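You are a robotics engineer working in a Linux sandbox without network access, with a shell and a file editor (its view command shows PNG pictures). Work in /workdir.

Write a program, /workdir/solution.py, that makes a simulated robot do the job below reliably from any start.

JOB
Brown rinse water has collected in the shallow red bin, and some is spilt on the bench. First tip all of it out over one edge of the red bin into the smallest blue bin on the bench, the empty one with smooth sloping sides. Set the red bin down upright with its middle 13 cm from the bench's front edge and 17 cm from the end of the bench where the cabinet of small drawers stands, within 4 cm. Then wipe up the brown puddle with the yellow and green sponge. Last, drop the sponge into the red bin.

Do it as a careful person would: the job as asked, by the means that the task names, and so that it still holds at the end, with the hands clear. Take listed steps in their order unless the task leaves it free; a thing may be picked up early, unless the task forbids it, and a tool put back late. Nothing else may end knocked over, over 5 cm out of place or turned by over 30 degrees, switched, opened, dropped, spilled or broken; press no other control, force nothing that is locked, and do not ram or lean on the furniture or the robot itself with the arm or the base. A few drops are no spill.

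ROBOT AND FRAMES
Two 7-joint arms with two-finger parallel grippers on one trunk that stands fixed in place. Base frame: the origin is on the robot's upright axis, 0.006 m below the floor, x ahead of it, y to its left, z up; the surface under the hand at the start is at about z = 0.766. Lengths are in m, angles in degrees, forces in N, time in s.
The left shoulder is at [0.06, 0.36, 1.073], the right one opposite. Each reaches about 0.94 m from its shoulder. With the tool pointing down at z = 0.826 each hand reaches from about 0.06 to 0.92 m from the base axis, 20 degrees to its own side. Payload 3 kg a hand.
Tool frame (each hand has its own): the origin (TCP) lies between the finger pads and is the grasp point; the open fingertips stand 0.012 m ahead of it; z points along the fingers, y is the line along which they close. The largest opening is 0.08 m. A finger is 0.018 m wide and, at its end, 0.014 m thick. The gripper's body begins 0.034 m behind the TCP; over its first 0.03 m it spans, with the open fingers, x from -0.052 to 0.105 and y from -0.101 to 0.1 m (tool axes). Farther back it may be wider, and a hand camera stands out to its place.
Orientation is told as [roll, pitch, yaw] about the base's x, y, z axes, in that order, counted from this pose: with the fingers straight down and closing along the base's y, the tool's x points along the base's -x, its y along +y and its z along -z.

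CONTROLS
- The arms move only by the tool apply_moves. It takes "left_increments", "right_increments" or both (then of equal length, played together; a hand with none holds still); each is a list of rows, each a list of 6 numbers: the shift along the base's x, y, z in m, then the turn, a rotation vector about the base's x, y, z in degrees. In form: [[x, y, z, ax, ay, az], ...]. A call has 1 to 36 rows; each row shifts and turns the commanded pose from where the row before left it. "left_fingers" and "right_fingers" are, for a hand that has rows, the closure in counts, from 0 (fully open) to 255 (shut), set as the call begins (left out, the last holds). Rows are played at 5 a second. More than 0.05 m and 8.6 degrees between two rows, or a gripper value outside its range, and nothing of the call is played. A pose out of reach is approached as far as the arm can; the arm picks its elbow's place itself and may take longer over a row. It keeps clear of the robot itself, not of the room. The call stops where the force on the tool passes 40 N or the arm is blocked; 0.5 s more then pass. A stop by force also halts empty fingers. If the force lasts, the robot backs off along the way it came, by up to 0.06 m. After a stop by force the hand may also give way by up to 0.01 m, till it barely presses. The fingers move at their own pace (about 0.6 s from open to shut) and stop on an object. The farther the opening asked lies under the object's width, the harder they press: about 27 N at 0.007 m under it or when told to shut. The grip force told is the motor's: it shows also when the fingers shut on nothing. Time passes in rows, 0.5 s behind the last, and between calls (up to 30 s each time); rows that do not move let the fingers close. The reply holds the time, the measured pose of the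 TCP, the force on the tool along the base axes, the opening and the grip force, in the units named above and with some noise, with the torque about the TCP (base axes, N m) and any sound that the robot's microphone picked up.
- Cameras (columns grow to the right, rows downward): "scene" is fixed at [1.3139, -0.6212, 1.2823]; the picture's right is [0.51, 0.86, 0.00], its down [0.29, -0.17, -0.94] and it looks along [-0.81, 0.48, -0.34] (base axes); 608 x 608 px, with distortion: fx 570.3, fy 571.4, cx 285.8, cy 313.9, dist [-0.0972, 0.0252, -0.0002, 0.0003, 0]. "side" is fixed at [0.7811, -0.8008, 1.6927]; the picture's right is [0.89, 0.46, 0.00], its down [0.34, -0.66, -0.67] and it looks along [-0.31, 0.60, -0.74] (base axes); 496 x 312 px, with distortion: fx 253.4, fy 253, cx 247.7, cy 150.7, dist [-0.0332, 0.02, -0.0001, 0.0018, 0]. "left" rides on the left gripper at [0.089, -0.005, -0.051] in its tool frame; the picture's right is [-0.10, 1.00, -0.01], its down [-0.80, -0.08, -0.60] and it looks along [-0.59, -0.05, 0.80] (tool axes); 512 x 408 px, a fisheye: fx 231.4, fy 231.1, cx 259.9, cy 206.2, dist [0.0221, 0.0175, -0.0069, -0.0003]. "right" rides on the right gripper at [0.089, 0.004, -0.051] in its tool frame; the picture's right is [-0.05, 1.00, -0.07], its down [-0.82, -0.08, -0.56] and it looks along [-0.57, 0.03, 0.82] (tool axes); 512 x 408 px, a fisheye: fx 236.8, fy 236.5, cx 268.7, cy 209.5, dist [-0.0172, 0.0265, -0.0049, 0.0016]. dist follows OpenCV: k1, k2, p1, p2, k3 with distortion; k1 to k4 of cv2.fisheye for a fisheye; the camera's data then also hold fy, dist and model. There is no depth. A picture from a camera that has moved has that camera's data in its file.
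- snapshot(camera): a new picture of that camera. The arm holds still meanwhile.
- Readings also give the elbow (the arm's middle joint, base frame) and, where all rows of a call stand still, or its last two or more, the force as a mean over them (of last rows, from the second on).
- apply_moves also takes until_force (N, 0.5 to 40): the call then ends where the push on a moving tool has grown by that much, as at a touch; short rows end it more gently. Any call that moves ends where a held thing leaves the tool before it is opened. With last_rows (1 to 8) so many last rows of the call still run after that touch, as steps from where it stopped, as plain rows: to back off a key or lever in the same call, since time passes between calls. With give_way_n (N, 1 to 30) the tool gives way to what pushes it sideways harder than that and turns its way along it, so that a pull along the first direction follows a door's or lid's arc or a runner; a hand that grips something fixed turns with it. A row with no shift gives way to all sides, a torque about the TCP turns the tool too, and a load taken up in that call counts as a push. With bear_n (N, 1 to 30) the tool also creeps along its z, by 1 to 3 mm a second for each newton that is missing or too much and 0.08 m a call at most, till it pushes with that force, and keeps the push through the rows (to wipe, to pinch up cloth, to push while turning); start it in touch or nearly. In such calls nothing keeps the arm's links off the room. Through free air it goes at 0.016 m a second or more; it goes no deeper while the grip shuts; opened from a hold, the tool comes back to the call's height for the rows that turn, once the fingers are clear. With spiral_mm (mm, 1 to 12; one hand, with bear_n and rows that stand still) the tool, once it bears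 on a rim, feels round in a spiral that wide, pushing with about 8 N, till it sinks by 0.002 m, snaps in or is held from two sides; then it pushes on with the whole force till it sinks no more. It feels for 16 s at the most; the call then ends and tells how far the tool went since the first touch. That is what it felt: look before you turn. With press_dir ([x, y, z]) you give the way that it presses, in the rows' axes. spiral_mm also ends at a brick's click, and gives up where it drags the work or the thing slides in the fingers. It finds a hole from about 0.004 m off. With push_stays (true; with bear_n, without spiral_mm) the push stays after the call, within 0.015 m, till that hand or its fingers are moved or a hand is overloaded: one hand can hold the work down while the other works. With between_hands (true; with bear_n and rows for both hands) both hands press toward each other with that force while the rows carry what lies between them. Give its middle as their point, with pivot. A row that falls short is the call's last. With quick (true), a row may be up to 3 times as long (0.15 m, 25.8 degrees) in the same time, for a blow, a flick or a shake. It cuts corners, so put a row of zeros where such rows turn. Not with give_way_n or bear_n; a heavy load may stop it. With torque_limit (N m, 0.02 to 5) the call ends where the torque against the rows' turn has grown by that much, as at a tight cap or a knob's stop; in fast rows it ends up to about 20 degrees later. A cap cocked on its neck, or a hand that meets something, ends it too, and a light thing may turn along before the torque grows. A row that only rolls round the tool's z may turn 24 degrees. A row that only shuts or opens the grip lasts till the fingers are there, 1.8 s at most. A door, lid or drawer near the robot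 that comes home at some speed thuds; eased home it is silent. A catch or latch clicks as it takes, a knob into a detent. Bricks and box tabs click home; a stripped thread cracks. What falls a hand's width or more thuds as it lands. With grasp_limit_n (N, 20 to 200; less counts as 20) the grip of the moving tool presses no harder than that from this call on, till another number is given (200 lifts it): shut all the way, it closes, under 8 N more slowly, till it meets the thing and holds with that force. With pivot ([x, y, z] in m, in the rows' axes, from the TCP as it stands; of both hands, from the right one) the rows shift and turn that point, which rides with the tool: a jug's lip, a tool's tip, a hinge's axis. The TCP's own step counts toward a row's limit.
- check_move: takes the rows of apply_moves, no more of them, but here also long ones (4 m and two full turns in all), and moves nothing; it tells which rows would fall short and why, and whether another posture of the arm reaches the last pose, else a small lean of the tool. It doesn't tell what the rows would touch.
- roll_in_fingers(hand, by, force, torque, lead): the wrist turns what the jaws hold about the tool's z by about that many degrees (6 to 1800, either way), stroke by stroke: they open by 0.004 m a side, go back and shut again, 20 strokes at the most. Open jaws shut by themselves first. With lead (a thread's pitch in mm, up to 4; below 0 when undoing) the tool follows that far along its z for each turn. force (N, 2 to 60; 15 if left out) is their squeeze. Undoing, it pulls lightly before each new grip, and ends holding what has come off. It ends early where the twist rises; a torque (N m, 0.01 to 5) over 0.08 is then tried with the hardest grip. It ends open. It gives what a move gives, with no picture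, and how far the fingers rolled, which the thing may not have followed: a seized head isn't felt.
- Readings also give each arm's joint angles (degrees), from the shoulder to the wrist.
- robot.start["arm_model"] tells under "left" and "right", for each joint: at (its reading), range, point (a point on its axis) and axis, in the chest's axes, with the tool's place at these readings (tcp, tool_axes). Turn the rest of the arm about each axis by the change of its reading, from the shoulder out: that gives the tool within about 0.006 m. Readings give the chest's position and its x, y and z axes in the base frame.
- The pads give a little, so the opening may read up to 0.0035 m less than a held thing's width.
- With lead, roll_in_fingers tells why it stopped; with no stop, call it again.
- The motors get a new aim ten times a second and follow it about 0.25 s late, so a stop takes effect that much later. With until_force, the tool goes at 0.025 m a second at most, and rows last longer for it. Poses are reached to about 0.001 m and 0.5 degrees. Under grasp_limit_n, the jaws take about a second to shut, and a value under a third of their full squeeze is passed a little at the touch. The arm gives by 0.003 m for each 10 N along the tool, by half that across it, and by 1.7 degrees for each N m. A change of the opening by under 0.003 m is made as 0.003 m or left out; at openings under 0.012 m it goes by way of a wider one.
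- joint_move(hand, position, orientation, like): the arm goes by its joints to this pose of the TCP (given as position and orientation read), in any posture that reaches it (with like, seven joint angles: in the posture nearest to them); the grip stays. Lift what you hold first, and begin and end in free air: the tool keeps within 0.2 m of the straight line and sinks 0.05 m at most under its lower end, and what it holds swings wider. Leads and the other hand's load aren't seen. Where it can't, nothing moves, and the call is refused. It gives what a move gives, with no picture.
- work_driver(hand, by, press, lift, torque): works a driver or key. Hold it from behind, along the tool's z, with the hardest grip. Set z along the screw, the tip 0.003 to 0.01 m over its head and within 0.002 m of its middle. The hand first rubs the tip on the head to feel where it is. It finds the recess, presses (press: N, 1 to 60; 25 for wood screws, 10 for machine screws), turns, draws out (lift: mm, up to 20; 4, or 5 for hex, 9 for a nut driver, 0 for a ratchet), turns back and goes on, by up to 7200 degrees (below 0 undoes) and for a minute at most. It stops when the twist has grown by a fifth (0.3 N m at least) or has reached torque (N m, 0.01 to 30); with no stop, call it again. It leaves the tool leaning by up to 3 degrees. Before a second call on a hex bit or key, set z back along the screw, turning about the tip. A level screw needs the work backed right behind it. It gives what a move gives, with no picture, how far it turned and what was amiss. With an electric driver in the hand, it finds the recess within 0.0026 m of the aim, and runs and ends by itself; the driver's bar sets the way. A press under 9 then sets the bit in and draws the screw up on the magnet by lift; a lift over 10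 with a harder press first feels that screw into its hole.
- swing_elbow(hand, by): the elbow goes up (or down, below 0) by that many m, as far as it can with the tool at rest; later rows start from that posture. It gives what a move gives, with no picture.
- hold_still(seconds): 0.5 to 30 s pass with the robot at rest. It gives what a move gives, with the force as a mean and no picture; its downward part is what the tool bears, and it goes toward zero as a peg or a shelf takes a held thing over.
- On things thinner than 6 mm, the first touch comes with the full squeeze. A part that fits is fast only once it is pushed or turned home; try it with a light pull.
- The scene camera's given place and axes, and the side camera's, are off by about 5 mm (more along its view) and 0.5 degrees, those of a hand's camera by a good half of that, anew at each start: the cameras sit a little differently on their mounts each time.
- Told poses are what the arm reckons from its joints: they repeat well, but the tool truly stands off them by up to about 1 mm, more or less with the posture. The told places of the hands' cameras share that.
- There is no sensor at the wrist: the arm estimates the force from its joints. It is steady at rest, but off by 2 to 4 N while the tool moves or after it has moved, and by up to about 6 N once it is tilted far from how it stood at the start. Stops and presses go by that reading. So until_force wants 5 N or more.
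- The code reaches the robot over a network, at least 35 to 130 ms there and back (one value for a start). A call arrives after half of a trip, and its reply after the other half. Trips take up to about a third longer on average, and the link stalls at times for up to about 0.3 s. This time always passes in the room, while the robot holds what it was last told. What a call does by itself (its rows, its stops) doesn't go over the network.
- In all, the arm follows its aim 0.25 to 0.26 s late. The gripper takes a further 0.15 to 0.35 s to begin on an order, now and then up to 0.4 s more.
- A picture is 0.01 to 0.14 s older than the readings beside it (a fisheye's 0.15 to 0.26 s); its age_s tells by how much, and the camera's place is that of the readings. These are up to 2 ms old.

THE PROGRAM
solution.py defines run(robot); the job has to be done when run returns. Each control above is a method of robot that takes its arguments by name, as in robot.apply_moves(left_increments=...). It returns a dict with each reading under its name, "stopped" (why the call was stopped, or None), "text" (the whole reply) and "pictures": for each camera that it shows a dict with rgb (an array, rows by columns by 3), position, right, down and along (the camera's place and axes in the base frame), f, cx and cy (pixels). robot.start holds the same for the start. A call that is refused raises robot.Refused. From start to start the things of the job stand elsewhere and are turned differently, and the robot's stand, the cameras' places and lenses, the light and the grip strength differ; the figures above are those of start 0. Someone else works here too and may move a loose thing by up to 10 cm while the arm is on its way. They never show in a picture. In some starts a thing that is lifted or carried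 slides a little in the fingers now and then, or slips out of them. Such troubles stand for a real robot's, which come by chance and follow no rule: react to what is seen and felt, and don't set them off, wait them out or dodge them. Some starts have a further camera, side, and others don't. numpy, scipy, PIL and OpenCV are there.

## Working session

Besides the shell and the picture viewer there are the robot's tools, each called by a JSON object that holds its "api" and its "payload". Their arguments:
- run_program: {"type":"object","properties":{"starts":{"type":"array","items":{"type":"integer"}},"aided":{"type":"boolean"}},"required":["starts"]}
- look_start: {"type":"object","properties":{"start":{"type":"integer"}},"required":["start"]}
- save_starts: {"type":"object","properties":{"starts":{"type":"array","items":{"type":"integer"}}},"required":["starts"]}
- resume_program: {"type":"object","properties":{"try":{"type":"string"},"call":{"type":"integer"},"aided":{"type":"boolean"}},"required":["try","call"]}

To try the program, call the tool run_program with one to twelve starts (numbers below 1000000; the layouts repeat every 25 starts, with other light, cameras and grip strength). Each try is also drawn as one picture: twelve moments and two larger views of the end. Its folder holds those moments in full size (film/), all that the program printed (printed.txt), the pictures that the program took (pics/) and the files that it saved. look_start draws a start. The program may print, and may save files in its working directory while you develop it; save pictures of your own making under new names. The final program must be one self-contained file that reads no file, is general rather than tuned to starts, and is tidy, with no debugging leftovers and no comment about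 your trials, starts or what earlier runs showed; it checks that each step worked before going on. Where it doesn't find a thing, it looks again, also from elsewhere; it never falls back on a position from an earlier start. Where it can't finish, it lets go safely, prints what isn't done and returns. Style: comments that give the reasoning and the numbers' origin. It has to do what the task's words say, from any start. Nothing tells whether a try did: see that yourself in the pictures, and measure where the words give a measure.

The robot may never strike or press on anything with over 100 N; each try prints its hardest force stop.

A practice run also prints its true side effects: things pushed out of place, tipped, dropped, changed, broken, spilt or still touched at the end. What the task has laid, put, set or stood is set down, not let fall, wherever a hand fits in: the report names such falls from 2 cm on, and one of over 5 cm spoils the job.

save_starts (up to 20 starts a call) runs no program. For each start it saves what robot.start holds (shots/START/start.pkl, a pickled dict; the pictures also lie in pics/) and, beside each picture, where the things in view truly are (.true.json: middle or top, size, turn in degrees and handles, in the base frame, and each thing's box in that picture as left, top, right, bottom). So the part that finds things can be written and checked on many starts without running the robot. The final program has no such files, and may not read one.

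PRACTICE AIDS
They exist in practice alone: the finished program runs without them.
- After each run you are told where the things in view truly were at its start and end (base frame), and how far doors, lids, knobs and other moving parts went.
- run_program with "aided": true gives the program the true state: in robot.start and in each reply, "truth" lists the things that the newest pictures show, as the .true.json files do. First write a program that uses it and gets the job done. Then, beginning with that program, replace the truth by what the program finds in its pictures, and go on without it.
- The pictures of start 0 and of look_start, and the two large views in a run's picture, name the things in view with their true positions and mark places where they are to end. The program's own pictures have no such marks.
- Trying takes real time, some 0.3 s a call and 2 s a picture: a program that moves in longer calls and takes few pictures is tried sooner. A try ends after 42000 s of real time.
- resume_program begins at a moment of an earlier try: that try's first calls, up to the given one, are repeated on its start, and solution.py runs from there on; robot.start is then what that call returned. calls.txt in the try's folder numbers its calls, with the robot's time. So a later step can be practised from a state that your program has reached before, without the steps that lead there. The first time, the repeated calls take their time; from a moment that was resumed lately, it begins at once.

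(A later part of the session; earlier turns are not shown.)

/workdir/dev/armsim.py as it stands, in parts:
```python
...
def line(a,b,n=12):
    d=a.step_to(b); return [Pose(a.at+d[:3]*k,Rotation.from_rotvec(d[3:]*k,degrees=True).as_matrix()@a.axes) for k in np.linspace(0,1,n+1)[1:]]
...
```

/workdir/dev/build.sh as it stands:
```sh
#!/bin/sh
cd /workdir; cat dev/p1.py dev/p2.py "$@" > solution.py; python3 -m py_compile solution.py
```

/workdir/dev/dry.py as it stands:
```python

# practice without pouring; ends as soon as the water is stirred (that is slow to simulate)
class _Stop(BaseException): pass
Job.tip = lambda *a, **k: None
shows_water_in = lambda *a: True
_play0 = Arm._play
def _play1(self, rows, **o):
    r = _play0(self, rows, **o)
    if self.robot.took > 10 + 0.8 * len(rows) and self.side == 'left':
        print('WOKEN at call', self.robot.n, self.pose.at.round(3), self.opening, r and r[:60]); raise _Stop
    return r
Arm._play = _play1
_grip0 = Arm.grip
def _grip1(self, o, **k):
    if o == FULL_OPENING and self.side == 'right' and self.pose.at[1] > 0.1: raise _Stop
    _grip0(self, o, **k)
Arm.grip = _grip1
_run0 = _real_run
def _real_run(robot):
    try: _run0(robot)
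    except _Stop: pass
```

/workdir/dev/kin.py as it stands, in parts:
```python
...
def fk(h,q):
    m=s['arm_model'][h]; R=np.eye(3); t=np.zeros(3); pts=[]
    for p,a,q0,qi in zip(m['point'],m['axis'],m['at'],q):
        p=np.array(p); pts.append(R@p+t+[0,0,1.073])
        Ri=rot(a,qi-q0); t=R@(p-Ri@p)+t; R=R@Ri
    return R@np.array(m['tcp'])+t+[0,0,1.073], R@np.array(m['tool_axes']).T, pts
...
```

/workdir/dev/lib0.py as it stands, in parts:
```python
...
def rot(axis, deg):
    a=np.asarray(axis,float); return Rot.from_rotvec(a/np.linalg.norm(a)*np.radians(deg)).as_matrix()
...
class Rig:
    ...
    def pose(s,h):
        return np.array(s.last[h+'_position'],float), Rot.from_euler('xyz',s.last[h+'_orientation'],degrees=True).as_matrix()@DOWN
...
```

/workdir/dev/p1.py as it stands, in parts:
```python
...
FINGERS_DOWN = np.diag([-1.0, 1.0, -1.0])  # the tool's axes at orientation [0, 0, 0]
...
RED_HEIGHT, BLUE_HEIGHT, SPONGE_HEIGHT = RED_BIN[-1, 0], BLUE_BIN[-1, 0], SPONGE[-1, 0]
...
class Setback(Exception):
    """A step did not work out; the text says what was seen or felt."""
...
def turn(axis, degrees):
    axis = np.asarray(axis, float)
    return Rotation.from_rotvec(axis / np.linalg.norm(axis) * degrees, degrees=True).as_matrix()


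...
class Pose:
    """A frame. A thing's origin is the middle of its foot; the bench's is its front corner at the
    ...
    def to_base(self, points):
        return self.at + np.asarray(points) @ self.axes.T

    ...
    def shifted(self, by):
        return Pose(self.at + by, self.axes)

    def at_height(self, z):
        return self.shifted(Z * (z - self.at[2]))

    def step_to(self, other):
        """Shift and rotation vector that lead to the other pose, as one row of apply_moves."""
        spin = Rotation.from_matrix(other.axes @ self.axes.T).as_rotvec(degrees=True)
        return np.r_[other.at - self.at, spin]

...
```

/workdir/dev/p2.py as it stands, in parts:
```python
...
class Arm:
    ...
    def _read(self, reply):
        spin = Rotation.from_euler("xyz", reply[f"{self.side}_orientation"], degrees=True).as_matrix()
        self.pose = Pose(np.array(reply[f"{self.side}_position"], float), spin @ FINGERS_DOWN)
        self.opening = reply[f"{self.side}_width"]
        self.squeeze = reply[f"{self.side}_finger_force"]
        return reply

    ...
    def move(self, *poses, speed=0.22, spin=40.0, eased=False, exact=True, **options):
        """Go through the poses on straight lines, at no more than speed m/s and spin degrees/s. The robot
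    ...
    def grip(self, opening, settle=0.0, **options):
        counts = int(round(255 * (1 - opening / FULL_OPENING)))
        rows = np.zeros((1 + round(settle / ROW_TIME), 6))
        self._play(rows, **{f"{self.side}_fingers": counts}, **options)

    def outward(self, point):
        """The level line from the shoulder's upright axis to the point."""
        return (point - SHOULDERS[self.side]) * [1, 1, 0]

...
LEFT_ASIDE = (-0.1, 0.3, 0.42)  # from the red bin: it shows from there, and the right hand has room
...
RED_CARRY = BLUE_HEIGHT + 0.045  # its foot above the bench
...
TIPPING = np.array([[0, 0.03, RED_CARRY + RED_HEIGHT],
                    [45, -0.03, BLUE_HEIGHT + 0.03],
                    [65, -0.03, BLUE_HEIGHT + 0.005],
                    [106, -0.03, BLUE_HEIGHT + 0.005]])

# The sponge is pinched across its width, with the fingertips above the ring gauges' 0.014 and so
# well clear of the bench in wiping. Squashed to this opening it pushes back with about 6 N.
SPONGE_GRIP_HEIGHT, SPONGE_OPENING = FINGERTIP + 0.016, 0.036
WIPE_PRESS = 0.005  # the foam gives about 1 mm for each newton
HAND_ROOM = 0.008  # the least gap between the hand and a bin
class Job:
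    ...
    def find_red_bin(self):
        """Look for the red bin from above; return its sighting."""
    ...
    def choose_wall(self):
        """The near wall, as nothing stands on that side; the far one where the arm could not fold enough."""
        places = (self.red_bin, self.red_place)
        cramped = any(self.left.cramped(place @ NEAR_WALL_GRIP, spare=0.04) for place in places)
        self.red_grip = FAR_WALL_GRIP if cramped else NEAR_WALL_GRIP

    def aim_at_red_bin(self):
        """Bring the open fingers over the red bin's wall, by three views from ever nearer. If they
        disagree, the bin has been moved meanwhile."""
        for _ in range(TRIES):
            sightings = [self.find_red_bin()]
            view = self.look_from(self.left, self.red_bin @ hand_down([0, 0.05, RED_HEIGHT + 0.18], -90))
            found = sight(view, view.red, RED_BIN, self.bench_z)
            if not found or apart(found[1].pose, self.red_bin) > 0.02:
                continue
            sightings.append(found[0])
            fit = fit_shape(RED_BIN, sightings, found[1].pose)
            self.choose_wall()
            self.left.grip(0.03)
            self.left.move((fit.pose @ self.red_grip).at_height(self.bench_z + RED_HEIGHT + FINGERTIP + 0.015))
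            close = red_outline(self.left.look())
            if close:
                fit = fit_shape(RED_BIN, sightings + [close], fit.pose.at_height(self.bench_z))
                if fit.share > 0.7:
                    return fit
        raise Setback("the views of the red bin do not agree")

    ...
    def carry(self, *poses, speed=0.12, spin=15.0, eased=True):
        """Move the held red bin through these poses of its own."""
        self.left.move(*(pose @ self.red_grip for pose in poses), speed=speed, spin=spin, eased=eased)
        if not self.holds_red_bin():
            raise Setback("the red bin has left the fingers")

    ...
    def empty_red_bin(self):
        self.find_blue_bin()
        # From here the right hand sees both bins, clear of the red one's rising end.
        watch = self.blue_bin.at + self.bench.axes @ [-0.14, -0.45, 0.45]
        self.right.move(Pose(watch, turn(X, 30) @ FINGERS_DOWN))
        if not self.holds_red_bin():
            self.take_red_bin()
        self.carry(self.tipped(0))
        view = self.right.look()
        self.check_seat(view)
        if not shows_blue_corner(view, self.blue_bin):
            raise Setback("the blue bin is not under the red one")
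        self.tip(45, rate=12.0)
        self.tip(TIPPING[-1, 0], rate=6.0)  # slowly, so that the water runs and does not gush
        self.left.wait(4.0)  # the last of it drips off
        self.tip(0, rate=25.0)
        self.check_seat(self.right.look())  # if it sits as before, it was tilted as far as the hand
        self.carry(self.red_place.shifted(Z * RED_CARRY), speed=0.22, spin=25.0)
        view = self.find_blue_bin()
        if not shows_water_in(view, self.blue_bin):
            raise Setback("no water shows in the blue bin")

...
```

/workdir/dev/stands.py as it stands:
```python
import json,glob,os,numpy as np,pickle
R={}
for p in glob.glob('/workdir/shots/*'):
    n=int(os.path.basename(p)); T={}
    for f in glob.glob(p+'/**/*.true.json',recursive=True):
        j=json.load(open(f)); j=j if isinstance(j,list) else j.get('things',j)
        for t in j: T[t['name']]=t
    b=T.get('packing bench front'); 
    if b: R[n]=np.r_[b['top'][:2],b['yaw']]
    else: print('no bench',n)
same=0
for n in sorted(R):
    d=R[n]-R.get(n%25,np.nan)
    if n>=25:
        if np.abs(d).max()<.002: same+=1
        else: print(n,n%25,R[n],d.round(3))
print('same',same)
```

```bash
cd /workdir && python3 - <<'EOF'
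p='dev/p2.py'; s=open(p).read()
def sub(old,new):
    global s
    assert s.count(old)==1,old; s=s.replace(old,new)
sub('''        spin = Rotation.from_euler("xyz", reply[f"{self.side}_orientation"], degrees=True).as_matrix()
''','''        self.orientation, self.joints = reply[f"{self.side}_orientation"], reply[f"{self.side}_joint angles"]
        spin = Rotation.from_euler("xyz", self.orientation, degrees=True).as_matrix()
''')
sub('''    def outward(self, point):
''','''    def lead_with_shoulder(self, lead):
        """Turn the first joint so far to the right of the hand's bearing, and the third one back by as much.
        With the upper arm about upright these two share an axis, so the rest of the arm hardly moves."""
        first, second, third, *others = self.joints
        self._read(self.robot.joint_move(hand=self.side, position=self.pose.at.tolist(), orientation=self.orientation,
                                         like=[first + third + lead, second, -lead, *others]))

    @property
    def wrist_is_on_top(self):
        """The wrist stands 0.088 off the tool's axis, in the direction that the last joint's angle tells."""
        return (self.pose.axes @ turn(Z, self.joints[6]) @ X)[2] > 0

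    def outward(self, point):
''')
sub('''                    [106, -0.03, BLUE_HEIGHT + 0.005]])
''','''                    [106, -0.03, BLUE_HEIGHT + 0.005]])
# In tipping, the tool swings past the forearm's line. If the elbow has trailed on the way to the blue bin,
# the wrist may then roll under the hand, where it meets the rim from about 85 degrees on. By the arm's
# model, this lead of the shoulder keeps the tool 15 degrees or more to the safe side of that line.
SHOULDER_LEAD = 60.0
''')
sub('''            self.choose_wall()
            self.left.grip(0.03)
''','''            self.choose_wall()
            self.left.lead_with_shoulder(SHOULDER_LEAD)
            self.left.grip(0.03)
''')
sub('''        self.tip(TIPPING[-1, 0], rate=6.0)  # slowly, so that the water runs and does not gush
''','''        self.tip(75, rate=6.0)  # slowly, so that the water runs and does not gush
        if not self.left.wrist_is_on_top:
            self.tip(0, rate=12.0)
            self.set_down(self.red_bin)
            raise Setback("the left wrist would come down on the blue bin")
        self.tip(TIPPING[-1, 0], rate=6.0)
''')
open(p,'w').write(s)
EOF
cat > dev/ghost.py <<'EOF'

# practice: the left hand goes through all its motions, but leaves the red bin standing
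_H=[False]
Job.holds_red_bin=lambda s:_H[0]
Job.centre_wall=lambda s:None
Job.check_seat=lambda s,v=None:None
shows_water_in=lambda *a:True
_grip0=Arm.grip
def _grip1(s,o,**k):
    if s.side=='left' and o==0: _H[0]=True
    else: _grip0(s,o,**k)
Arm.grip=_grip1
def set_down(s,place):
    s.carry(place.shifted(Z*RED_CARRY)); s.carry(place.shifted(Z*.045),speed=.15); _H[0]=False; print('down',np.round(s.left.joints)); s.left.move(s.left.pose.at_height(s.above_all))
Job.set_down=set_down
Job.red_bin_is_placed=lambda s:bool(s.find_red_bin())
Job.wipe=lambda s:None
def drop_sponge(s):
    s.left.move(Pose(s.red_bin.at + LEFT_ASIDE, turn(X, -25) @ FINGERS_DOWN)); print('aside',np.round(s.left.joints))
Job.drop_sponge=drop_sponge
_tip0=Job.tip
def tip(s,to,rate):
    if to==45: print('at 0',np.round(s.left.joints))
    _tip0(s,to,rate); L=s.left; print('tip',to,np.round(L.joints),'wrist',round(L.pose.to_base(turn(Z,L.joints[6])@[.088,0,-.207])[2]-s.bench_z,2),L.wrist_is_on_top)
Job.tip=tip
_lead0=Arm.lead_with_shoulder
def _lead1(s,l):
    p,q=s.pose,s.joints; _lead0(s,l); print('lead',np.round(q),np.round(s.joints),p.step_to(s.pose).round(3))
Arm.lead_with_shoulder=_lead1
np.set_printoptions(suppress=True,formatter=dict(float=lambda v:'%g'%v))
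EOF
sh dev/build.sh dev/dbg.py dev/ghost.py
```

```text
(no output)
```

{"api": "run_program", "payload": {"starts": [20,85,128,132,15,17], "aided": true}}

```text
start 20: the program ran to its end; ended at 100 s after 43 calls; force stops 0; side effects: sponge was laid on the spill, not wiped over it; picture: runs/040_start20/film.png
truly, at the start (base frame, m): red reject bin middle [0.585, 0.38, 0.788], turned 94.0 degrees; small blue parts bin middle [0.599, -0.007, 0.815], turned -77.0 degrees; packing bench front top [0.619, -0.41, 0.75], turned -90.0 degrees; sponge middle [0.646, -0.46, 0.767]; scale power key middle [0.742, 0.252, 0.814], slid to -0.0 (shut 0.0, open 0.002); tare key middle [0.745, 0.298, 0.814], slid to -0.0 (shut 0.0, open 0.002)
truly, at the end (base frame, m): red reject bin middle [0.585, 0.38, 0.788], turned 94.0 degrees; small blue parts bin middle [0.599, -0.007, 0.815], turned -77.0 degrees; packing bench front top [0.619, -0.41, 0.75], turned -90.0 degrees; sponge middle [0.646, -0.46, 0.767]; tare key middle [0.745, 0.298, 0.814], slid to -0.0 (shut 0.0, open 0.002); scale power key middle [0.742, 0.252, 0.814], slid to -0.0 (shut 0.0, open 0.002); parts scale middle [0.85, 0.342, 0.795], turned -94.0 degrees
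truly, parts that move: scale power key slides from 0 (shut) to 2 (open) mm: -0 at the start, -0 to -0 on the way, -0 at the end; tare key slides from 0 (shut) to 2 (open) mm: -0 at the start, -0 to -0 on the way, -0 at the end
lead [-6 1 -1 127 -0 52 -93] [40 2 -48 127 2 52 -94] [-0 0 0 -0.092 -0.107 -0]
at 0 [61 35 -22 85 14 63 -41]
tip 45 [42 26 4 104 64 23 -87] wrist 0.39 False
tip 75 [27 18 10 117 116 43 -140] wrist 0.39 True
tip 106.0 [16 19 8 131 128 86 -158] wrist 0.3 True
tip 0 [59 34 -18 86 11 62 -40] wrist 0.43 True
down [33 18 -35 138 22 29 -110]
aside [13 12 -63 95 27 100 -52]
The job is done.

start 85: the program ran to its end; ended at 99 s after 43 calls; force stops 0; side effects: sponge was laid on the spill, not wiped over it; picture: runs/040_start85/film.png
truly, at the start (base frame, m): red reject bin middle [0.593, 0.371, 0.789], turned 96.0 degrees; small blue parts bin middle [0.601, 0.008, 0.817], turned -79.0 degrees; packing bench front top [0.638, -0.346, 0.752], turned -85.0 degrees; sponge middle [0.713, -0.406, 0.768]
truly, at the end (base frame, m): red reject bin middle [0.593, 0.371, 0.789], turned 96.0 degrees; small blue parts bin middle [0.601, 0.008, 0.817], turned -79.0 degrees; packing bench front top [0.638, -0.346, 0.752], turned -85.0 degrees; sponge middle [0.713, -0.406, 0.768]; scale power key middle [0.748, 0.376, 0.816], slid to -0.0 (shut 0.0, open 0.002); tare key middle [0.761, 0.42, 0.816], slid to -0.0 (shut 0.0, open 0.002); parts scale middle [0.873, 0.439, 0.797], turned -107.0 degrees
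truly, parts that move: tare key slides from 0 (shut) to 2 (open) mm: -0 at the start, -0 to -0 on the way, -0 at the end; scale power key slides from 0 (shut) to 2 (open) mm: -0 at the start, -0 to -0 on the way, -0 at the end
lead [-5 1 -2 127 0 52 -91] [44 2 -51 127 2 52 -92] [-0 -0 -0 -0.011 0.099 0.1]
at 0 [67 34 -30 89 18 62 -45]
tip 45 [51 24 -8 106 71 28 -93] wrist 0.39 True
tip 75 [38 16 -3 119 115 48 -138] wrist 0.39 True
tip 106.0 [27 18 -4 132 127 90 -155] wrist 0.3 True
tip 0 [66 33 -27 90 17 61 -45] wrist 0.43 False
down [46 15 -53 147 28 26 -116]
aside [19 13 -69 95 28 100 -52]
The job is done.

start 128: the program ran to its end; ended at 97 s after 43 calls; force stops 0; side effects: sponge was laid on the spill, not wiped over it; picture: runs/040_start128/film.png
truly, at the start (base frame, m): red reject bin middle [0.374, 0.473, 0.807], turned -75.0 degrees; small blue parts bin middle [0.37, 0.061, 0.835], turned -79.0 degrees; packing bench front top [0.42, -0.339, 0.77], turned -85.0 degrees; sponge middle [0.404, -0.5, 0.786]; tare key middle [0.547, 0.386, 0.834], slid to -0.0 (shut 0.0, open 0.002); scale power key middle [0.558, 0.341, 0.834], slid to -0.0 (shut 0.0, open 0.002)
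truly, at the end (base frame, m): red reject bin middle [0.374, 0.473, 0.807], turned -75.0 degrees; small blue parts bin middle [0.37, 0.061, 0.835], turned -79.0 degrees; packing bench front top [0.42, -0.339, 0.77], turned -85.0 degrees; sponge middle [0.404, -0.5, 0.786]; tare key middle [0.547, 0.386, 0.834], slid to -0.0 (shut 0.0, open 0.002); scale power key middle [0.558, 0.341, 0.834], slid to -0.0 (shut 0.0, open 0.002); parts scale middle [0.636, 0.457, 0.815], turned -77.0 degrees
truly, parts that move: tare key slides from 0 (shut) to 2 (open) mm: -0 at the start, -0 to -0 on the way, -0 at the end; scale power key slides from 0 (shut) to 2 (open) mm: -0 at the start, -0 to -0 on the way, -0 at the end; top left parts cabinet drawer slides from 0 (shut) to 125 (open) mm: 0 at the start, 0 to 0 on the way, 0 at the end
lead [9 -42 -36 158 -27 61 -80] [25 -52 -50 156 -40 70 -69] [-0 0 0 -0.096 -0.027 0.2]
at 0 [73 8 -28 121 5 52 -37]
tip 45 [66 3 -19 132 80 24 -102] wrist 0.4 True
tip 75 [59 -6 -24 144 115 48 -143] wrist 0.39 True
tip 106.0 [56 0 -41 156 120 94 -158] wrist 0.3 True
tip 0 [76 8 -32 121 5 52 -38] wrist 0.43 True
down [50 -23 -78 162 -47 31 -69]
aside [29 -32 -77 101 -13 105 -43]
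The job is done.

start 132: the program ran to its end; ended at 100 s after 43 calls; force stops 0; side effects: sponge was laid on the spill, not wiped over it; picture: runs/040_start132/film.png
truly, at the start (base frame, m): red reject bin middle [0.493, 0.32, 0.789], turned -110.0 degrees; small blue parts bin middle [0.542, -0.029, 0.817], turned -91.0 degrees; packing bench front top [0.558, -0.378, 0.752], turned -87.0 degrees; sponge middle [0.493, -0.455, 0.768]
truly, at the end (base frame, m): red reject bin middle [0.493, 0.32, 0.789], turned -110.0 degrees; small blue parts bin middle [0.542, -0.029, 0.817], turned -91.0 degrees; packing bench front top [0.558, -0.378, 0.752], turned -87.0 degrees; sponge middle [0.493, -0.455, 0.768]; scale power key middle [0.719, 0.288, 0.816], slid to -0.0 (shut 0.0, open 0.002); tare key middle [0.721, 0.334, 0.816], slid to -0.0 (shut 0.0, open 0.002); parts scale middle [0.825, 0.379, 0.797], turned -93.0 degrees
truly, parts that move: tare key slides from 0 (shut) to 2 (open) mm: -0 at the start, -0 to -0 on the way, -0 at the end; scale power key slides from 0 (shut) to 2 (open) mm: -0 at the start, -0 to -0 on the way, -0 at the end
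lead [8 -12 -8 142 -3 49 -109] [50 -18 -50 142 -18 51 -97] [-0 -0 0 -0.008 -0.316 0.098]
at 0 [72 26 -25 100 13 57 -49]
tip 45 [56 19 -6 113 72 30 -99] wrist 0.4 True
tip 75 [43 12 -4 125 109 54 -138] wrist 0.39 True
tip 106.0 [32 17 -7 135 120 94 -154] wrist 0.3 True
tip 0 [71 25 -24 100 12 57 -48] wrist 0.43 False
down [61 7 -66 157 17 21 -108]
aside [30 -35 -60 118 -7 92 -22]
The job is done.

start 15: the program ran to its end; ended at 97 s after 43 calls; force stops 0; side effects: sponge was laid on the spill, not wiped over it; picture: runs/040_start15/film.png
truly, at the start (base frame, m): red reject bin middle [0.56, 0.346, 0.795], turned -90.0 degrees; small blue parts bin middle [0.545, -0.083, 0.823], turned -90.0 degrees; packing bench front top [0.521, -0.436, 0.758], turned -95.0 degrees; sponge middle [0.44, -0.462, 0.774]
truly, at the end (base frame, m): red reject bin middle [0.56, 0.346, 0.795], turned -90.0 degrees; small blue parts bin middle [0.545, -0.083, 0.823], turned -90.0 degrees; packing bench front top [0.521, -0.436, 0.758], turned -95.0 degrees; sponge middle [0.44, -0.462, 0.774]; scale power key middle [0.736, 0.363, 0.822], slid to -0.0 (shut 0.0, open 0.002); tare key middle [0.775, 0.387, 0.822], slid to -0.0 (shut 0.0, open 0.002); parts scale middle [0.87, 0.325, 0.803], turned -149.0 degrees
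truly, parts that move: scale power key slides from 0 (shut) to 2 (open) mm: -0 at the start, -0 to -0 on the way, -0 at the end; tare key slides from 0 (shut) to 2 (open) mm: -0 at the start, -0 to -0 on the way, -0 at the end
lead [-0 -4 -4 132 -0 52 -94] [53 -8 -56 132 -8 52 -88] [0 -0.001 0.001 0 0 0]
at 0 [72 33 -24 87 15 63 -45]
tip 45 [56 24 -3 105 67 28 -91] wrist 0.39 True
tip 75 [42 17 3 118 112 48 -137] wrist 0.38 True
tip 106.0 [30 18 2 131 125 88 -154] wrist 0.3 True
tip 0 [71 33 -22 88 14 62 -45] wrist 0.43 False
down [50 13 -49 146 22 27 -112]
aside [42 -17 -77 105 5 92 -33]
The job is done.

start 17: the program ran to its end; ended at 98 s after 43 calls; force stops 0; side effects: sponge was laid on the spill, not wiped over it; picture: runs/040_start17/film.png
truly, at the start (base frame, m): red reject bin middle [0.505, 0.48, 0.793], turned -76.0 degrees; small blue parts bin middle [0.545, 0.052, 0.821], turned -83.0 degrees; packing bench front top [0.575, -0.311, 0.756], turned -86.0 degrees; sponge middle [0.606, -0.433, 0.772]
truly, at the end (base frame, m): red reject bin middle [0.505, 0.48, 0.793], turned -76.0 degrees; small blue parts bin middle [0.545, 0.052, 0.821], turned -83.0 degrees; packing bench front top [0.575, -0.311, 0.756], turned -86.0 degrees; sponge middle [0.606, -0.433, 0.772]; tare key middle [0.689, 0.376, 0.82], slid to -0.0 (shut 0.0, open 0.002); scale power key middle [0.7, 0.332, 0.82], slid to -0.0 (shut 0.0, open 0.002); parts scale middle [0.775, 0.45, 0.801], turned -75.0 degrees
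truly, parts that move: tare key slides from 0 (shut) to 2 (open) mm: -0 at the start, -0 to -0 on the way, -0 at the end; scale power key slides from 0 (shut) to 2 (open) mm: -0 at the start, -0 to -0 on the way, -0 at the end
lead [-1 -10 -20 139 -5 51 -94] [30 -15 -50 138 -15 52 -86] [0 0.001 0 0.048 0.218 0.101]
at 0 [60 17 -16 110 6 53 -42]
tip 45 [44 12 2 122 74 25 -101] wrist 0.4 True
tip 75 [34 5 -0 134 113 52 -141] wrist 0.39 True
tip 106.0 [24 11 -6 144 120 95 -157] wrist 0.3 True
tip 0 [58 17 -15 110 5 54 -41] wrist 0.43 True
down [40 7 -55 154 14 23 -115]
aside [-7 19 -59 86 26 108 -66]
The job is done.
```

```bash
cd /workdir && cat > dev/links.py <<'EOF'
import sys,re,glob; sys.path.insert(0,'dev')
from kin import *
np.set_printoptions(precision=2,suppress=True,linewidth=200)
for r in sorted(sum((glob.glob(f'runs/{a}*') for a in sys.argv[1:]),[])):
    L=open(r+'/log.txt').read()
    m=re.search(r"find_blue_bin \('(\[[^\]]*\]) yaw (\S+)",L); at=np.array(eval(m[1])); Rb=rot(Z,float(m[2])); out=''
    for h in ('left','right'):
        best=(9,)
        for who,q in re.findall(r"\) (\S+) %s \[.* q (\[[^\]]*\])"%h[0],L):
            p,R,pts=fk(h,eval(q)); w=(pts[5]-at)@Rb
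            if h=='right' and 'drop' not in who: continue
            if w[2]<best[0]: best=(w[2],who,w,round(np.degrees(np.arccos(-R[2,2]))),round(p[2]-at[2],3),'el',(pts[3]-at)@Rb)
        out+=' '.join(map(str,best[1:]))+' | '
    print(r[-8:],out)
EOF
python3 dev/links.py 025 031 033
```

```text
/workdir/dev/links.py:12: RuntimeWarning: invalid value encountered in arccos
  if w[2]<best[0]: best=(w[2],who,w,round(np.degrees(np.arccos(-R[2,2]))),round(p[2]-at[2],3),'el',(pts[3]-at)@Rb)
Traceback (most recent call last):
  File "/workdir/dev/links.py", line 12, in <module>
    if w[2]<best[0]: best=(w[2],who,w,round(np.degrees(np.arccos(-R[2,2]))),round(p[2]-at[2],3),'el',(pts[3]-at)@Rb)
                                      ~~~~~^^^^^^^^^^^^^^^^^^^^^^^^^^^^^^^^
ValueError: cannot convert float NaN to integer
```

{"api": "save_starts", "payload": {"starts": [138,139,140,141,142,143,144,145,146,147,148,149]}}

```text
shots/138: start.pkl, pics/000_scene.true.json, pics/000_right.true.json, pics/000_left.true.json, pics/000_side.true.json
shots/139: start.pkl, pics/000_scene.true.json, pics/000_right.true.json, pics/000_left.true.json, pics/000_side.true.json
shots/140: start.pkl, pics/000_scene.true.json, pics/000_right.true.json, pics/000_left.true.json, pics/000_side.true.json
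shots/141: start.pkl, pics/000_scene.true.json, pics/000_right.true.json, pics/000_left.true.json, pics/000_side.true.json
shots/142: start.pkl, pics/000_scene.true.json, pics/000_right.true.json, pics/000_left.true.json, pics/000_side.true.json
shots/143: start.pkl, pics/000_scene.true.json, pics/000_right.true.json, pics/000_left.true.json, pics/000_side.true.json
shots/144: start.pkl, pics/000_scene.true.json, pics/000_right.true.json, pics/000_left.true.json, pics/000_side.true.json
shots/145: start.pkl, pics/000_scene.true.json, pics/000_right.true.json, pics/000_left.true.json, pics/000_side.true.json
shots/146: start.pkl, pics/000_scene.true.json, pics/000_right.true.json, pics/000_left.true.json, pics/000_side.true.json
shots/147: start.pkl, pics/000_scene.true.json, pics/000_right.true.json, pics/000_left.true.json, pics/000_side.true.json
shots/148: start.pkl, pics/000_scene.true.json, pics/000_right.true.json, pics/000_left.true.json, pics/000_side.true.json
shots/149: start.pkl, pics/000_scene.true.json, pics/000_right.true.json, pics/000_left.true.json, pics/000_side.true.json
```

{"api": "save_starts", "payload": {"starts": [313,314,315,316,317,318,319,320,321,322,323,324]}}

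```text
shots/313: start.pkl, pics/000_scene.true.json, pics/000_right.true.json, pics/000_left.true.json, pics/000_side.true.json
shots/314: start.pkl, pics/000_scene.true.json, pics/000_right.true.json, pics/000_left.true.json, pics/000_side.true.json
shots/315: start.pkl, pics/000_scene.true.json, pics/000_right.true.json, pics/000_left.true.json, pics/000_side.true.json
shots/316: start.pkl, pics/000_scene.true.json, pics/000_right.true.json, pics/000_left.true.json, pics/000_side.true.json
shots/317: start.pkl, pics/000_scene.true.json, pics/000_right.true.json, pics/000_left.true.json, pics/000_side.true.json
shots/318: start.pkl, pics/000_scene.true.json, pics/000_right.true.json, pics/000_left.true.json, pics/000_side.true.json
shots/319: start.pkl, pics/000_scene.true.json, pics/000_right.true.json, pics/000_left.true.json, pics/000_side.true.json
shots/320: start.pkl, pics/000_scene.true.json, pics/000_right.true.json, pics/000_left.true.json, pics/000_side.true.json
shots/321: start.pkl, pics/000_scene.true.json, pics/000_right.true.json, pics/000_left.true.json, pics/000_side.true.json
shots/322: start.pkl, pics/000_scene.true.json, pics/000_right.true.json, pics/000_left.true.json, pics/000_side.true.json
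shots/323: start.pkl, pics/000_scene.true.json, pics/000_right.true.json, pics/000_left.true.json, pics/000_side.true.json
shots/324: start.pkl, pics/000_scene.true.json, pics/000_right.true.json, pics/000_left.true.json, pics/000_side.true.json
```

```bash
cd /workdir && sed -i 's/np.arccos(-R\[2,2\])/np.arccos(min(1,-R[2,2]))/' dev/links.py && python3 dev/links.py 025 031 033; python3 dev/stands.py
```

```text
start100 empty>take>centre_wall [-0.16  0.35  0.26] 0 0.05 el [-0.35  0.4   0.6 ] | dropS [-0.06  0.26  0.3 ] 13 0.114 el [-0.27 -0.06  0.4 ] | 
start105 empty>take>centre_wall [-0.16  0.4   0.26] 0 0.05 el [-0.35  0.39  0.6 ] | dropS [-0.09  0.22  0.27] 22 0.109 el [-0.29 -0.09  0.39] | 
start126 place>set_down [-0.15  0.44  0.25] 1 0.046 el [-0.35  0.41  0.59] | dropS [-0.08  0.25  0.27] 22 0.117 el [-0.27 -0.07  0.41] | 
start127 empty>take>centre_wall [-0.18  0.39  0.26] 0 0.049 el [-0.4   0.39  0.58] | dropS [-0.12  0.21  0.24] 32 0.11 el [-0.32 -0.1   0.37] | 
start128 empty>take>centre_wall [-0.03  0.32  0.26] 1 0.05 el [-0.24  0.08  0.5 ] |  | 
start129 empty>take>centre_wall [-0.18  0.41  0.25] 1 0.046 el [-0.38  0.41  0.6 ] | dropS [-0.09  0.27  0.29] 11 0.102 el [-0.26 -0.06  0.42] | 
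start131 place>set_down [-0.19  0.42  0.25] 0 0.048 el [-0.41  0.38  0.58] | dropS [-0.11  0.23  0.28] 23 0.119 el [-0.29 -0.09  0.41] | 
start132 place>set_down [-0.18  0.42  0.26] 0 0.049 el [-0.34  0.39  0.61] | dropS [-0.1   0.23  0.27] 22 0.11 el [-0.28 -0.09  0.4 ] | 
start136 empty>take>centre_wall [-0.13  0.42  0.26] 0 0.049 el [-0.35  0.41  0.58] | dropS [-0.09  0.17  0.25] 32 0.117 el [-0.34 -0.11  0.38] | 
start137 place>set_down [-0.14  0.43  0.25] 1 0.043 el [-0.32  0.4   0.6 ] | dropS [-0.07  0.23  0.27] 22 0.105 el [-0.27 -0.08  0.39] | 
_start84 empty>take>centre_wall [-0.17  0.4   0.25] 1 0.045 el [-0.37  0.42  0.59] | dropS [-0.07  0.24  0.27] 22 0.107 el [-0.29 -0.07  0.38] | 
_start85 empty>take>centre_wall [-0.1   0.38  0.26] 0 0.049 el [-0.29  0.42  0.6 ] | dropS [-0.1   0.22  0.22] 43 0.127 el [-0.36 -0.05  0.36] | 
start128 place>set_down [0.01 0.36 0.26] 0 0.049 el [-0.15  0.32  0.61] | dropS [-0.04  0.21  0.29] 13 0.111 el [-0.23 -0.1   0.43] | 
start303 empty>take>centre_wall [0.07 0.39 0.25] 0 0.048 el [-0.11  0.34  0.6 ] | dropS [-0.04  0.22  0.28] 12 0.1 el [-0.23 -0.09  0.43] | 
tart1005 empty>take>centre_wall [-0.17  0.4   0.26] 1 0.047 el [-0.36  0.39  0.6 ] |  | 
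tart1009 empty>take>centre_wall [-0.17  0.4   0.25] 1 0.044 el [-0.36  0.42  0.6 ] | dropS [-0.07  0.24  0.28] 22 0.116 el [-0.29 -0.07  0.4 ] | 
start151 empty>take>centre_wall [-0.18  0.44  0.25] 1 0.046 el [-0.36  0.42  0.6 ] | dropS [-0.09  0.24  0.27] 21 0.105 el [-0.27 -0.07  0.41] | 
start154 place>set_down [-0.17  0.44  0.25] 0 0.046 el [-0.38  0.43  0.59] | dropS [-0.08  0.26  0.29] 12 0.109 el [-0.26 -0.06  0.42] | 
start175 empty>take [-0.15  0.36  0.26] 0 0.049 el [-0.35  0.4   0.59] | dropS [-0.06  0.25  0.3 ] 13 0.112 el [-0.27 -0.07  0.41] | 
start181 empty>take>centre_wall [-0.23  0.43  0.26] 1 0.047 el [-0.44  0.4   0.58] |  | 
start285 empty>take [-0.1   0.37  0.26] 0 0.05 el [-0.3   0.41  0.59] | dropS [-0.1   0.23  0.25] 32 0.122 el [-0.36 -0.05  0.35] | 
tart4028 empty>take>centre_wall [-0.07  0.4   0.26] 1 0.048 el [-0.24  0.4   0.61] | dropS [-0.06  0.21  0.28] 23 0.118 el [-0.29 -0.08  0.41] | 
tart4032 place>set_down [-0.19  0.43  0.25] 0 0.048 el [-0.36  0.39  0.61] | dropS [-0.11  0.23  0.28] 22 0.117 el [-0.29 -0.09  0.41] | 
art50037 place>set_down [-0.14  0.44  0.26] 0 0.048 el [-0.32  0.42  0.61] | dropS [-0.08  0.24  0.28] 23 0.12 el [-0.28 -0.07  0.4 ] | 
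rt900002 empty>take [-0.18  0.4   0.25] 1 0.046 el [-0.4   0.39  0.58] | dropS [-0.12  0.2   0.25] 32 0.118 el [-0.32 -0.11  0.38] | 
rt900006 place>set_down [-0.19  0.43  0.25] 1 0.046 el [-0.42  0.39  0.58] | dropS [-0.12  0.23  0.28] 23 0.119 el [-0.3  -0.09  0.41] | 
128 3 [  0.42   -0.339 -85.   ] [-0.154  0.035  0.   ]
138 13 [  0.604  -0.408 -90.   ] [nan nan nan]
139 14 [  0.484  -0.418 -97.   ] [nan nan nan]
140 15 [  0.521  -0.436 -95.   ] [nan nan nan]
141 16 [  0.49   -0.447 -96.   ] [nan nan nan]
142 17 [  0.575  -0.311 -86.   ] [nan nan nan]
143 18 [  0.516  -0.449 -93.   ] [nan nan nan]
144 19 [  0.591  -0.341 -86.   ] [nan nan nan]
145 20 [  0.619  -0.41  -90.   ] [nan nan nan]
146 21 [  0.641  -0.383 -87.   ] [nan nan nan]
147 22 [  0.611  -0.329 -87.   ] [nan nan nan]
148 23 [  0.618  -0.334 -87.   ] [nan nan nan]
149 24 [  0.585  -0.327 -88.   ] [nan nan nan]
203 3 [  0.42   -0.339 -85.   ] [-0.154  0.035  0.   ]
253 3 [  0.42   -0.339 -85.   ] [-0.154  0.035  0.   ]
278 3 [  0.42   -0.339 -85.   ] [-0.154  0.035  0.   ]
303 3 [  0.42   -0.339 -85.   ] [-0.154  0.035  0.   ]
313 13 [  0.604  -0.408 -90.   ] [nan nan nan]
314 14 [  0.484  -0.418 -97.   ] [nan nan nan]
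315 15 [  0.521  -0.436 -95.   ] [nan nan nan]
316 16 [  0.49   -0.447 -96.   ] [nan nan nan]
317 17 [  0.575  -0.311 -86.   ] [nan nan nan]
318 18 [  0.516  -0.449 -93.   ] [nan nan nan]
319 19 [  0.591  -0.341 -86.   ] [nan nan nan]
320 20 [  0.619  -0.41  -90.   ] [nan nan nan]
321 21 [  0.641  -0.383 -87.   ] [nan nan nan]
322 22 [  0.611  -0.329 -87.   ] [nan nan nan]
323 23 [  0.57   -0.386 -87.   ] [nan nan nan]
324 24 [  0.585  -0.327 -88.   ] [nan nan nan]
328 3 [  0.42   -0.339 -85.   ] [-0.154  0.035  0.   ]
353 3 [  0.569  -0.324 -85.   ] [-0.005  0.05   0.   ]
4053 3 [  0.42   -0.339 -85.   ] [-0.154  0.035  0.   ]
900003 3 [  0.42   -0.339 -85.   ] [-0.154  0.035  0.   ]
same 71
```

```bash
cd /workdir && echo 'Arm.wrist_is_on_top = True' >> dev/dry.py && sh dev/build.sh dev/dbg.py dev/dry.py
```

```text
(no output)
```

{"api": "run_program", "payload": {"starts": [22,148,17,353,203], "aided": true}}

```text
start 22: the program ran to its end; ended at 151 s after 85 calls; force stops 0; side effects: sponge is still touched; picture: runs/043_start22/film.png
truly, at the start (base frame, m): red reject bin middle [0.552, 0.497, 0.799], turned -106.0 degrees; small blue parts bin middle [0.584, 0.048, 0.827], turned 91.0 degrees; packing bench front top [0.611, -0.329, 0.762], turned -87.0 degrees; sponge middle [0.648, -0.409, 0.778]
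truly, at the end (base frame, m): red reject bin middle [0.559, 0.473, 0.799], turned -87.0 degrees; small blue parts bin middle [0.584, 0.048, 0.827], turned 91.0 degrees; packing bench front top [0.611, -0.329, 0.762], turned -87.0 degrees; sponge middle [0.567, 0.403, 0.876]; tare key middle [0.739, 0.358, 0.826], slid to -0.0 (shut 0.0, open 0.002); scale power key middle [0.747, 0.313, 0.826], slid to -0.0 (shut 0.0, open 0.002); parts scale middle [0.83, 0.426, 0.807], turned -79.0 degrees; steel shaft middle [0.906, 0.154, 0.78], turned -1.0 degrees; steel shaft middle [0.9, 0.131, 0.78], turned 5.0 degrees
truly, parts that move: tare key slides from 0 (shut) to 2 (open) mm: -0 at the start, -0 to -0 on the way, -0 at the end; scale power key slides from 0 (shut) to 2 (open) mm: -0 at the start, -0 to -0 on the way, -0 at the end

start 148: the program ran to its end; ended at 154 s after 86 calls; force stops 0; side effects: sponge is still touched; picture: runs/043_start148/film.png
truly, at the start (base frame, m): red reject bin middle [0.588, 0.445, 0.806], turned 109.0 degrees; small blue parts bin middle [0.595, 0.019, 0.833], turned -88.0 degrees; packing bench front top [0.618, -0.334, 0.768], turned -87.0 degrees; sponge middle [0.607, -0.459, 0.784]
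truly, at the end (base frame, m): red reject bin middle [0.567, 0.476, 0.806], turned 93.0 degrees; small blue parts bin middle [0.595, 0.019, 0.833], turned -88.0 degrees; packing bench front top [0.618, -0.334, 0.768], turned -87.0 degrees; sponge middle [0.571, 0.401, 0.899]; tare key middle [0.768, 0.37, 0.832], slid to -0.0 (shut 0.0, open 0.002); scale power key middle [0.771, 0.324, 0.832], slid to -0.0 (shut 0.0, open 0.002); parts scale middle [0.868, 0.426, 0.813], turned -87.0 degrees; steel shaft middle [0.915, 0.147, 0.787], turned -2.0 degrees
truly, parts that move: tare key slides from 0 (shut) to 2 (open) mm: -0 at the start, -0 to -0 on the way, -0 at the end; scale power key slides from 0 (shut) to 2 (open) mm: -0 at the start, -0 to -0 on the way, -0 at the end

start 17: the program ran to its end; ended at 150 s after 85 calls; force stops 0; side effects: sponge is still touched; picture: runs/043_start17/film.png
truly, at the start (base frame, m): red reject bin middle [0.505, 0.48, 0.793], turned -76.0 degrees; small blue parts bin middle [0.545, 0.052, 0.821], turned -83.0 degrees; packing bench front top [0.575, -0.311, 0.756], turned -86.0 degrees; sponge middle [0.606, -0.433, 0.772]
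truly, at the end (base frame, m): red reject bin middle [0.513, 0.493, 0.793], turned -86.0 degrees; small blue parts bin middle [0.545, 0.052, 0.821], turned -83.0 degrees; packing bench front top [0.575, -0.311, 0.756], turned -86.0 degrees; sponge middle [0.519, 0.425, 0.871]; tare key middle [0.689, 0.376, 0.82], slid to -0.0 (shut 0.0, open 0.002); scale power key middle [0.7, 0.332, 0.82], slid to -0.0 (shut 0.0, open 0.002); parts scale middle [0.775, 0.45, 0.801], turned -75.0 degrees; steel shaft middle [0.862, 0.176, 0.774], turned 0.0 degrees; steel shaft middle [0.857, 0.153, 0.774], turned 6.0 degrees
truly, parts that move: tare key slides from 0 (shut) to 2 (open) mm: -0 at the start, -0 to -0 on the way, -0 at the end; scale power key slides from 0 (shut) to 2 (open) mm: -0 at the start, -0 to -0 on the way, -0 at the end

start 353: the program ran to its end; ended at 150 s after 85 calls; force stops 0; side effects: sponge is still touched; picture: runs/043_start353/film.png
truly, at the start (base frame, m): red reject bin middle [0.524, 0.487, 0.791], turned -75.0 degrees; small blue parts bin middle [0.52, 0.075, 0.819], turned -80.0 degrees; packing bench front top [0.569, -0.324, 0.754], turned -85.0 degrees; sponge middle [0.553, -0.486, 0.77]; tare key middle [0.697, 0.4, 0.818], slid to -0.0 (shut 0.0, open 0.002); scale power key middle [0.707, 0.355, 0.818], slid to -0.0 (shut 0.0, open 0.002)
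truly, at the end (base frame, m): red reject bin middle [0.484, 0.474, 0.791], turned -84.0 degrees; small blue parts bin middle [0.52, 0.075, 0.819], turned -80.0 degrees; packing bench front top [0.569, -0.324, 0.754], turned -85.0 degrees; sponge middle [0.49, 0.406, 0.856]; tare key middle [0.697, 0.4, 0.818], slid to -0.0 (shut 0.0, open 0.002); scale power key middle [0.707, 0.355, 0.818], slid to -0.0 (shut 0.0, open 0.002); parts scale middle [0.785, 0.472, 0.799], turned -77.0 degrees; steel shaft middle [0.846, 0.169, 0.772], turned 1.0 degrees; steel shaft middle [0.841, 0.146, 0.772], turned 7.0 degrees
truly, parts that move: tare key slides from 0 (shut) to 2 (open) mm: -0 at the start, -0 to -0 on the way, -0 at the end; scale power key slides from 0 (shut) to 2 (open) mm: -0 at the start, -0 to -0 on the way, -0 at the end
Trying to wipe up the puddle: the sponge has left the fingers.

start 203: the program ran to its end; ended at 149 s after 82 calls; force stops 0; side effects: sponge is still touched; picture: runs/043_start203/film.png
truly, at the start (base frame, m): red reject bin middle [0.374, 0.473, 0.807], turned -75.0 degrees; small blue parts bin middle [0.37, 0.061, 0.835], turned -80.0 degrees; packing bench front top [0.42, -0.339, 0.77], turned -85.0 degrees; sponge middle [0.404, -0.501, 0.786]; blue shaft crate middle [0.707, 0.015, 0.85], turned -85.0 degrees; tare key middle [0.548, 0.386, 0.834], slid to -0.0 (shut 0.0, open 0.002); scale power key middle [0.558, 0.341, 0.834], slid to -0.0 (shut 0.0, open 0.002); steel shaft middle [0.695, -0.042, 0.793], turned 8.0 degrees; steel shaft middle [0.726, -0.029, 0.798], turned 5.0 degrees; steel shaft middle [0.696, -0.124, 0.788], turned -2.0 degrees; steel shaft middle [0.731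, -0.069, 0.794], turned 4.0 degrees; steel shaft middle [0.708, 0.032, 0.795], turned 1.0 degrees; steel shaft middle [0.714, 0.02, 0.794], turned 3.0 degrees; steel shaft middle [0.732, -0.005, 0.797], turned -8.0 degrees; steel shaft middle [0.725, -0.085, 0.788], turned 3.0 degrees; steel shaft middle [0.724, -0.101, 0.788], turned 5.0 degrees
truly, at the end (base frame, m): red reject bin middle [0.334, 0.457, 0.807], turned -84.0 degrees; small blue parts bin middle [0.37, 0.061, 0.835], turned -80.0 degrees; packing bench front top [0.42, -0.339, 0.77], turned -85.0 degrees; sponge middle [0.34, 0.384, 0.858]; tare key middle [0.548, 0.386, 0.834], slid to -0.0 (shut 0.0, open 0.002); scale power key middle [0.558, 0.341, 0.834], slid to -0.0 (shut 0.0, open 0.002); parts scale middle [0.636, 0.457, 0.815], turned -77.0 degrees; steel shaft middle [0.697, 0.155, 0.788], turned 1.0 degrees; steel shaft middle [0.692, 0.132, 0.788], turned 7.0 degrees
truly, parts that move: tare key slides from 0 (shut) to 2 (open) mm: -0 at the start, -0 to -0 on the way, -0 at the end; scale power key slides from 0 (shut) to 2 (open) mm: -0 at the start, -0 to -0 on the way, -0 at the end; top left parts cabinet drawer slides from 0 (shut) to 125 (open) mm: 0 at the start, 0 to 0 on the way, 0 at the end
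```

```bash
cd /workdir && python3 dev/links.py 041; python3 - <<'EOF'
import sys,re,glob; sys.path.insert(0,'dev')
from kin import *
np.set_printoptions(precision=3,suppress=True)
for r in sorted(glob.glob('runs/041*')):
    L=open(r+'/log.txt').read(); z=eval(re.findall(r"find_bench (\[[^\]]*\])",L)[-1])[2]
    f=re.findall(r"\) dropS r \[.* q (\[[^\]]*\])",L)
    if not f: continue
    q=eval(f[-1]); p,R,pts=fk('right',q); a6=np.cross(R[:,2],pts[5]-pts[6]); a6/=np.linalg.norm(a6)
    print(r,q,'wrist z',round(pts[5][2]-z,3),'axis6',a6)
EOF
```

```text
(no output)
```

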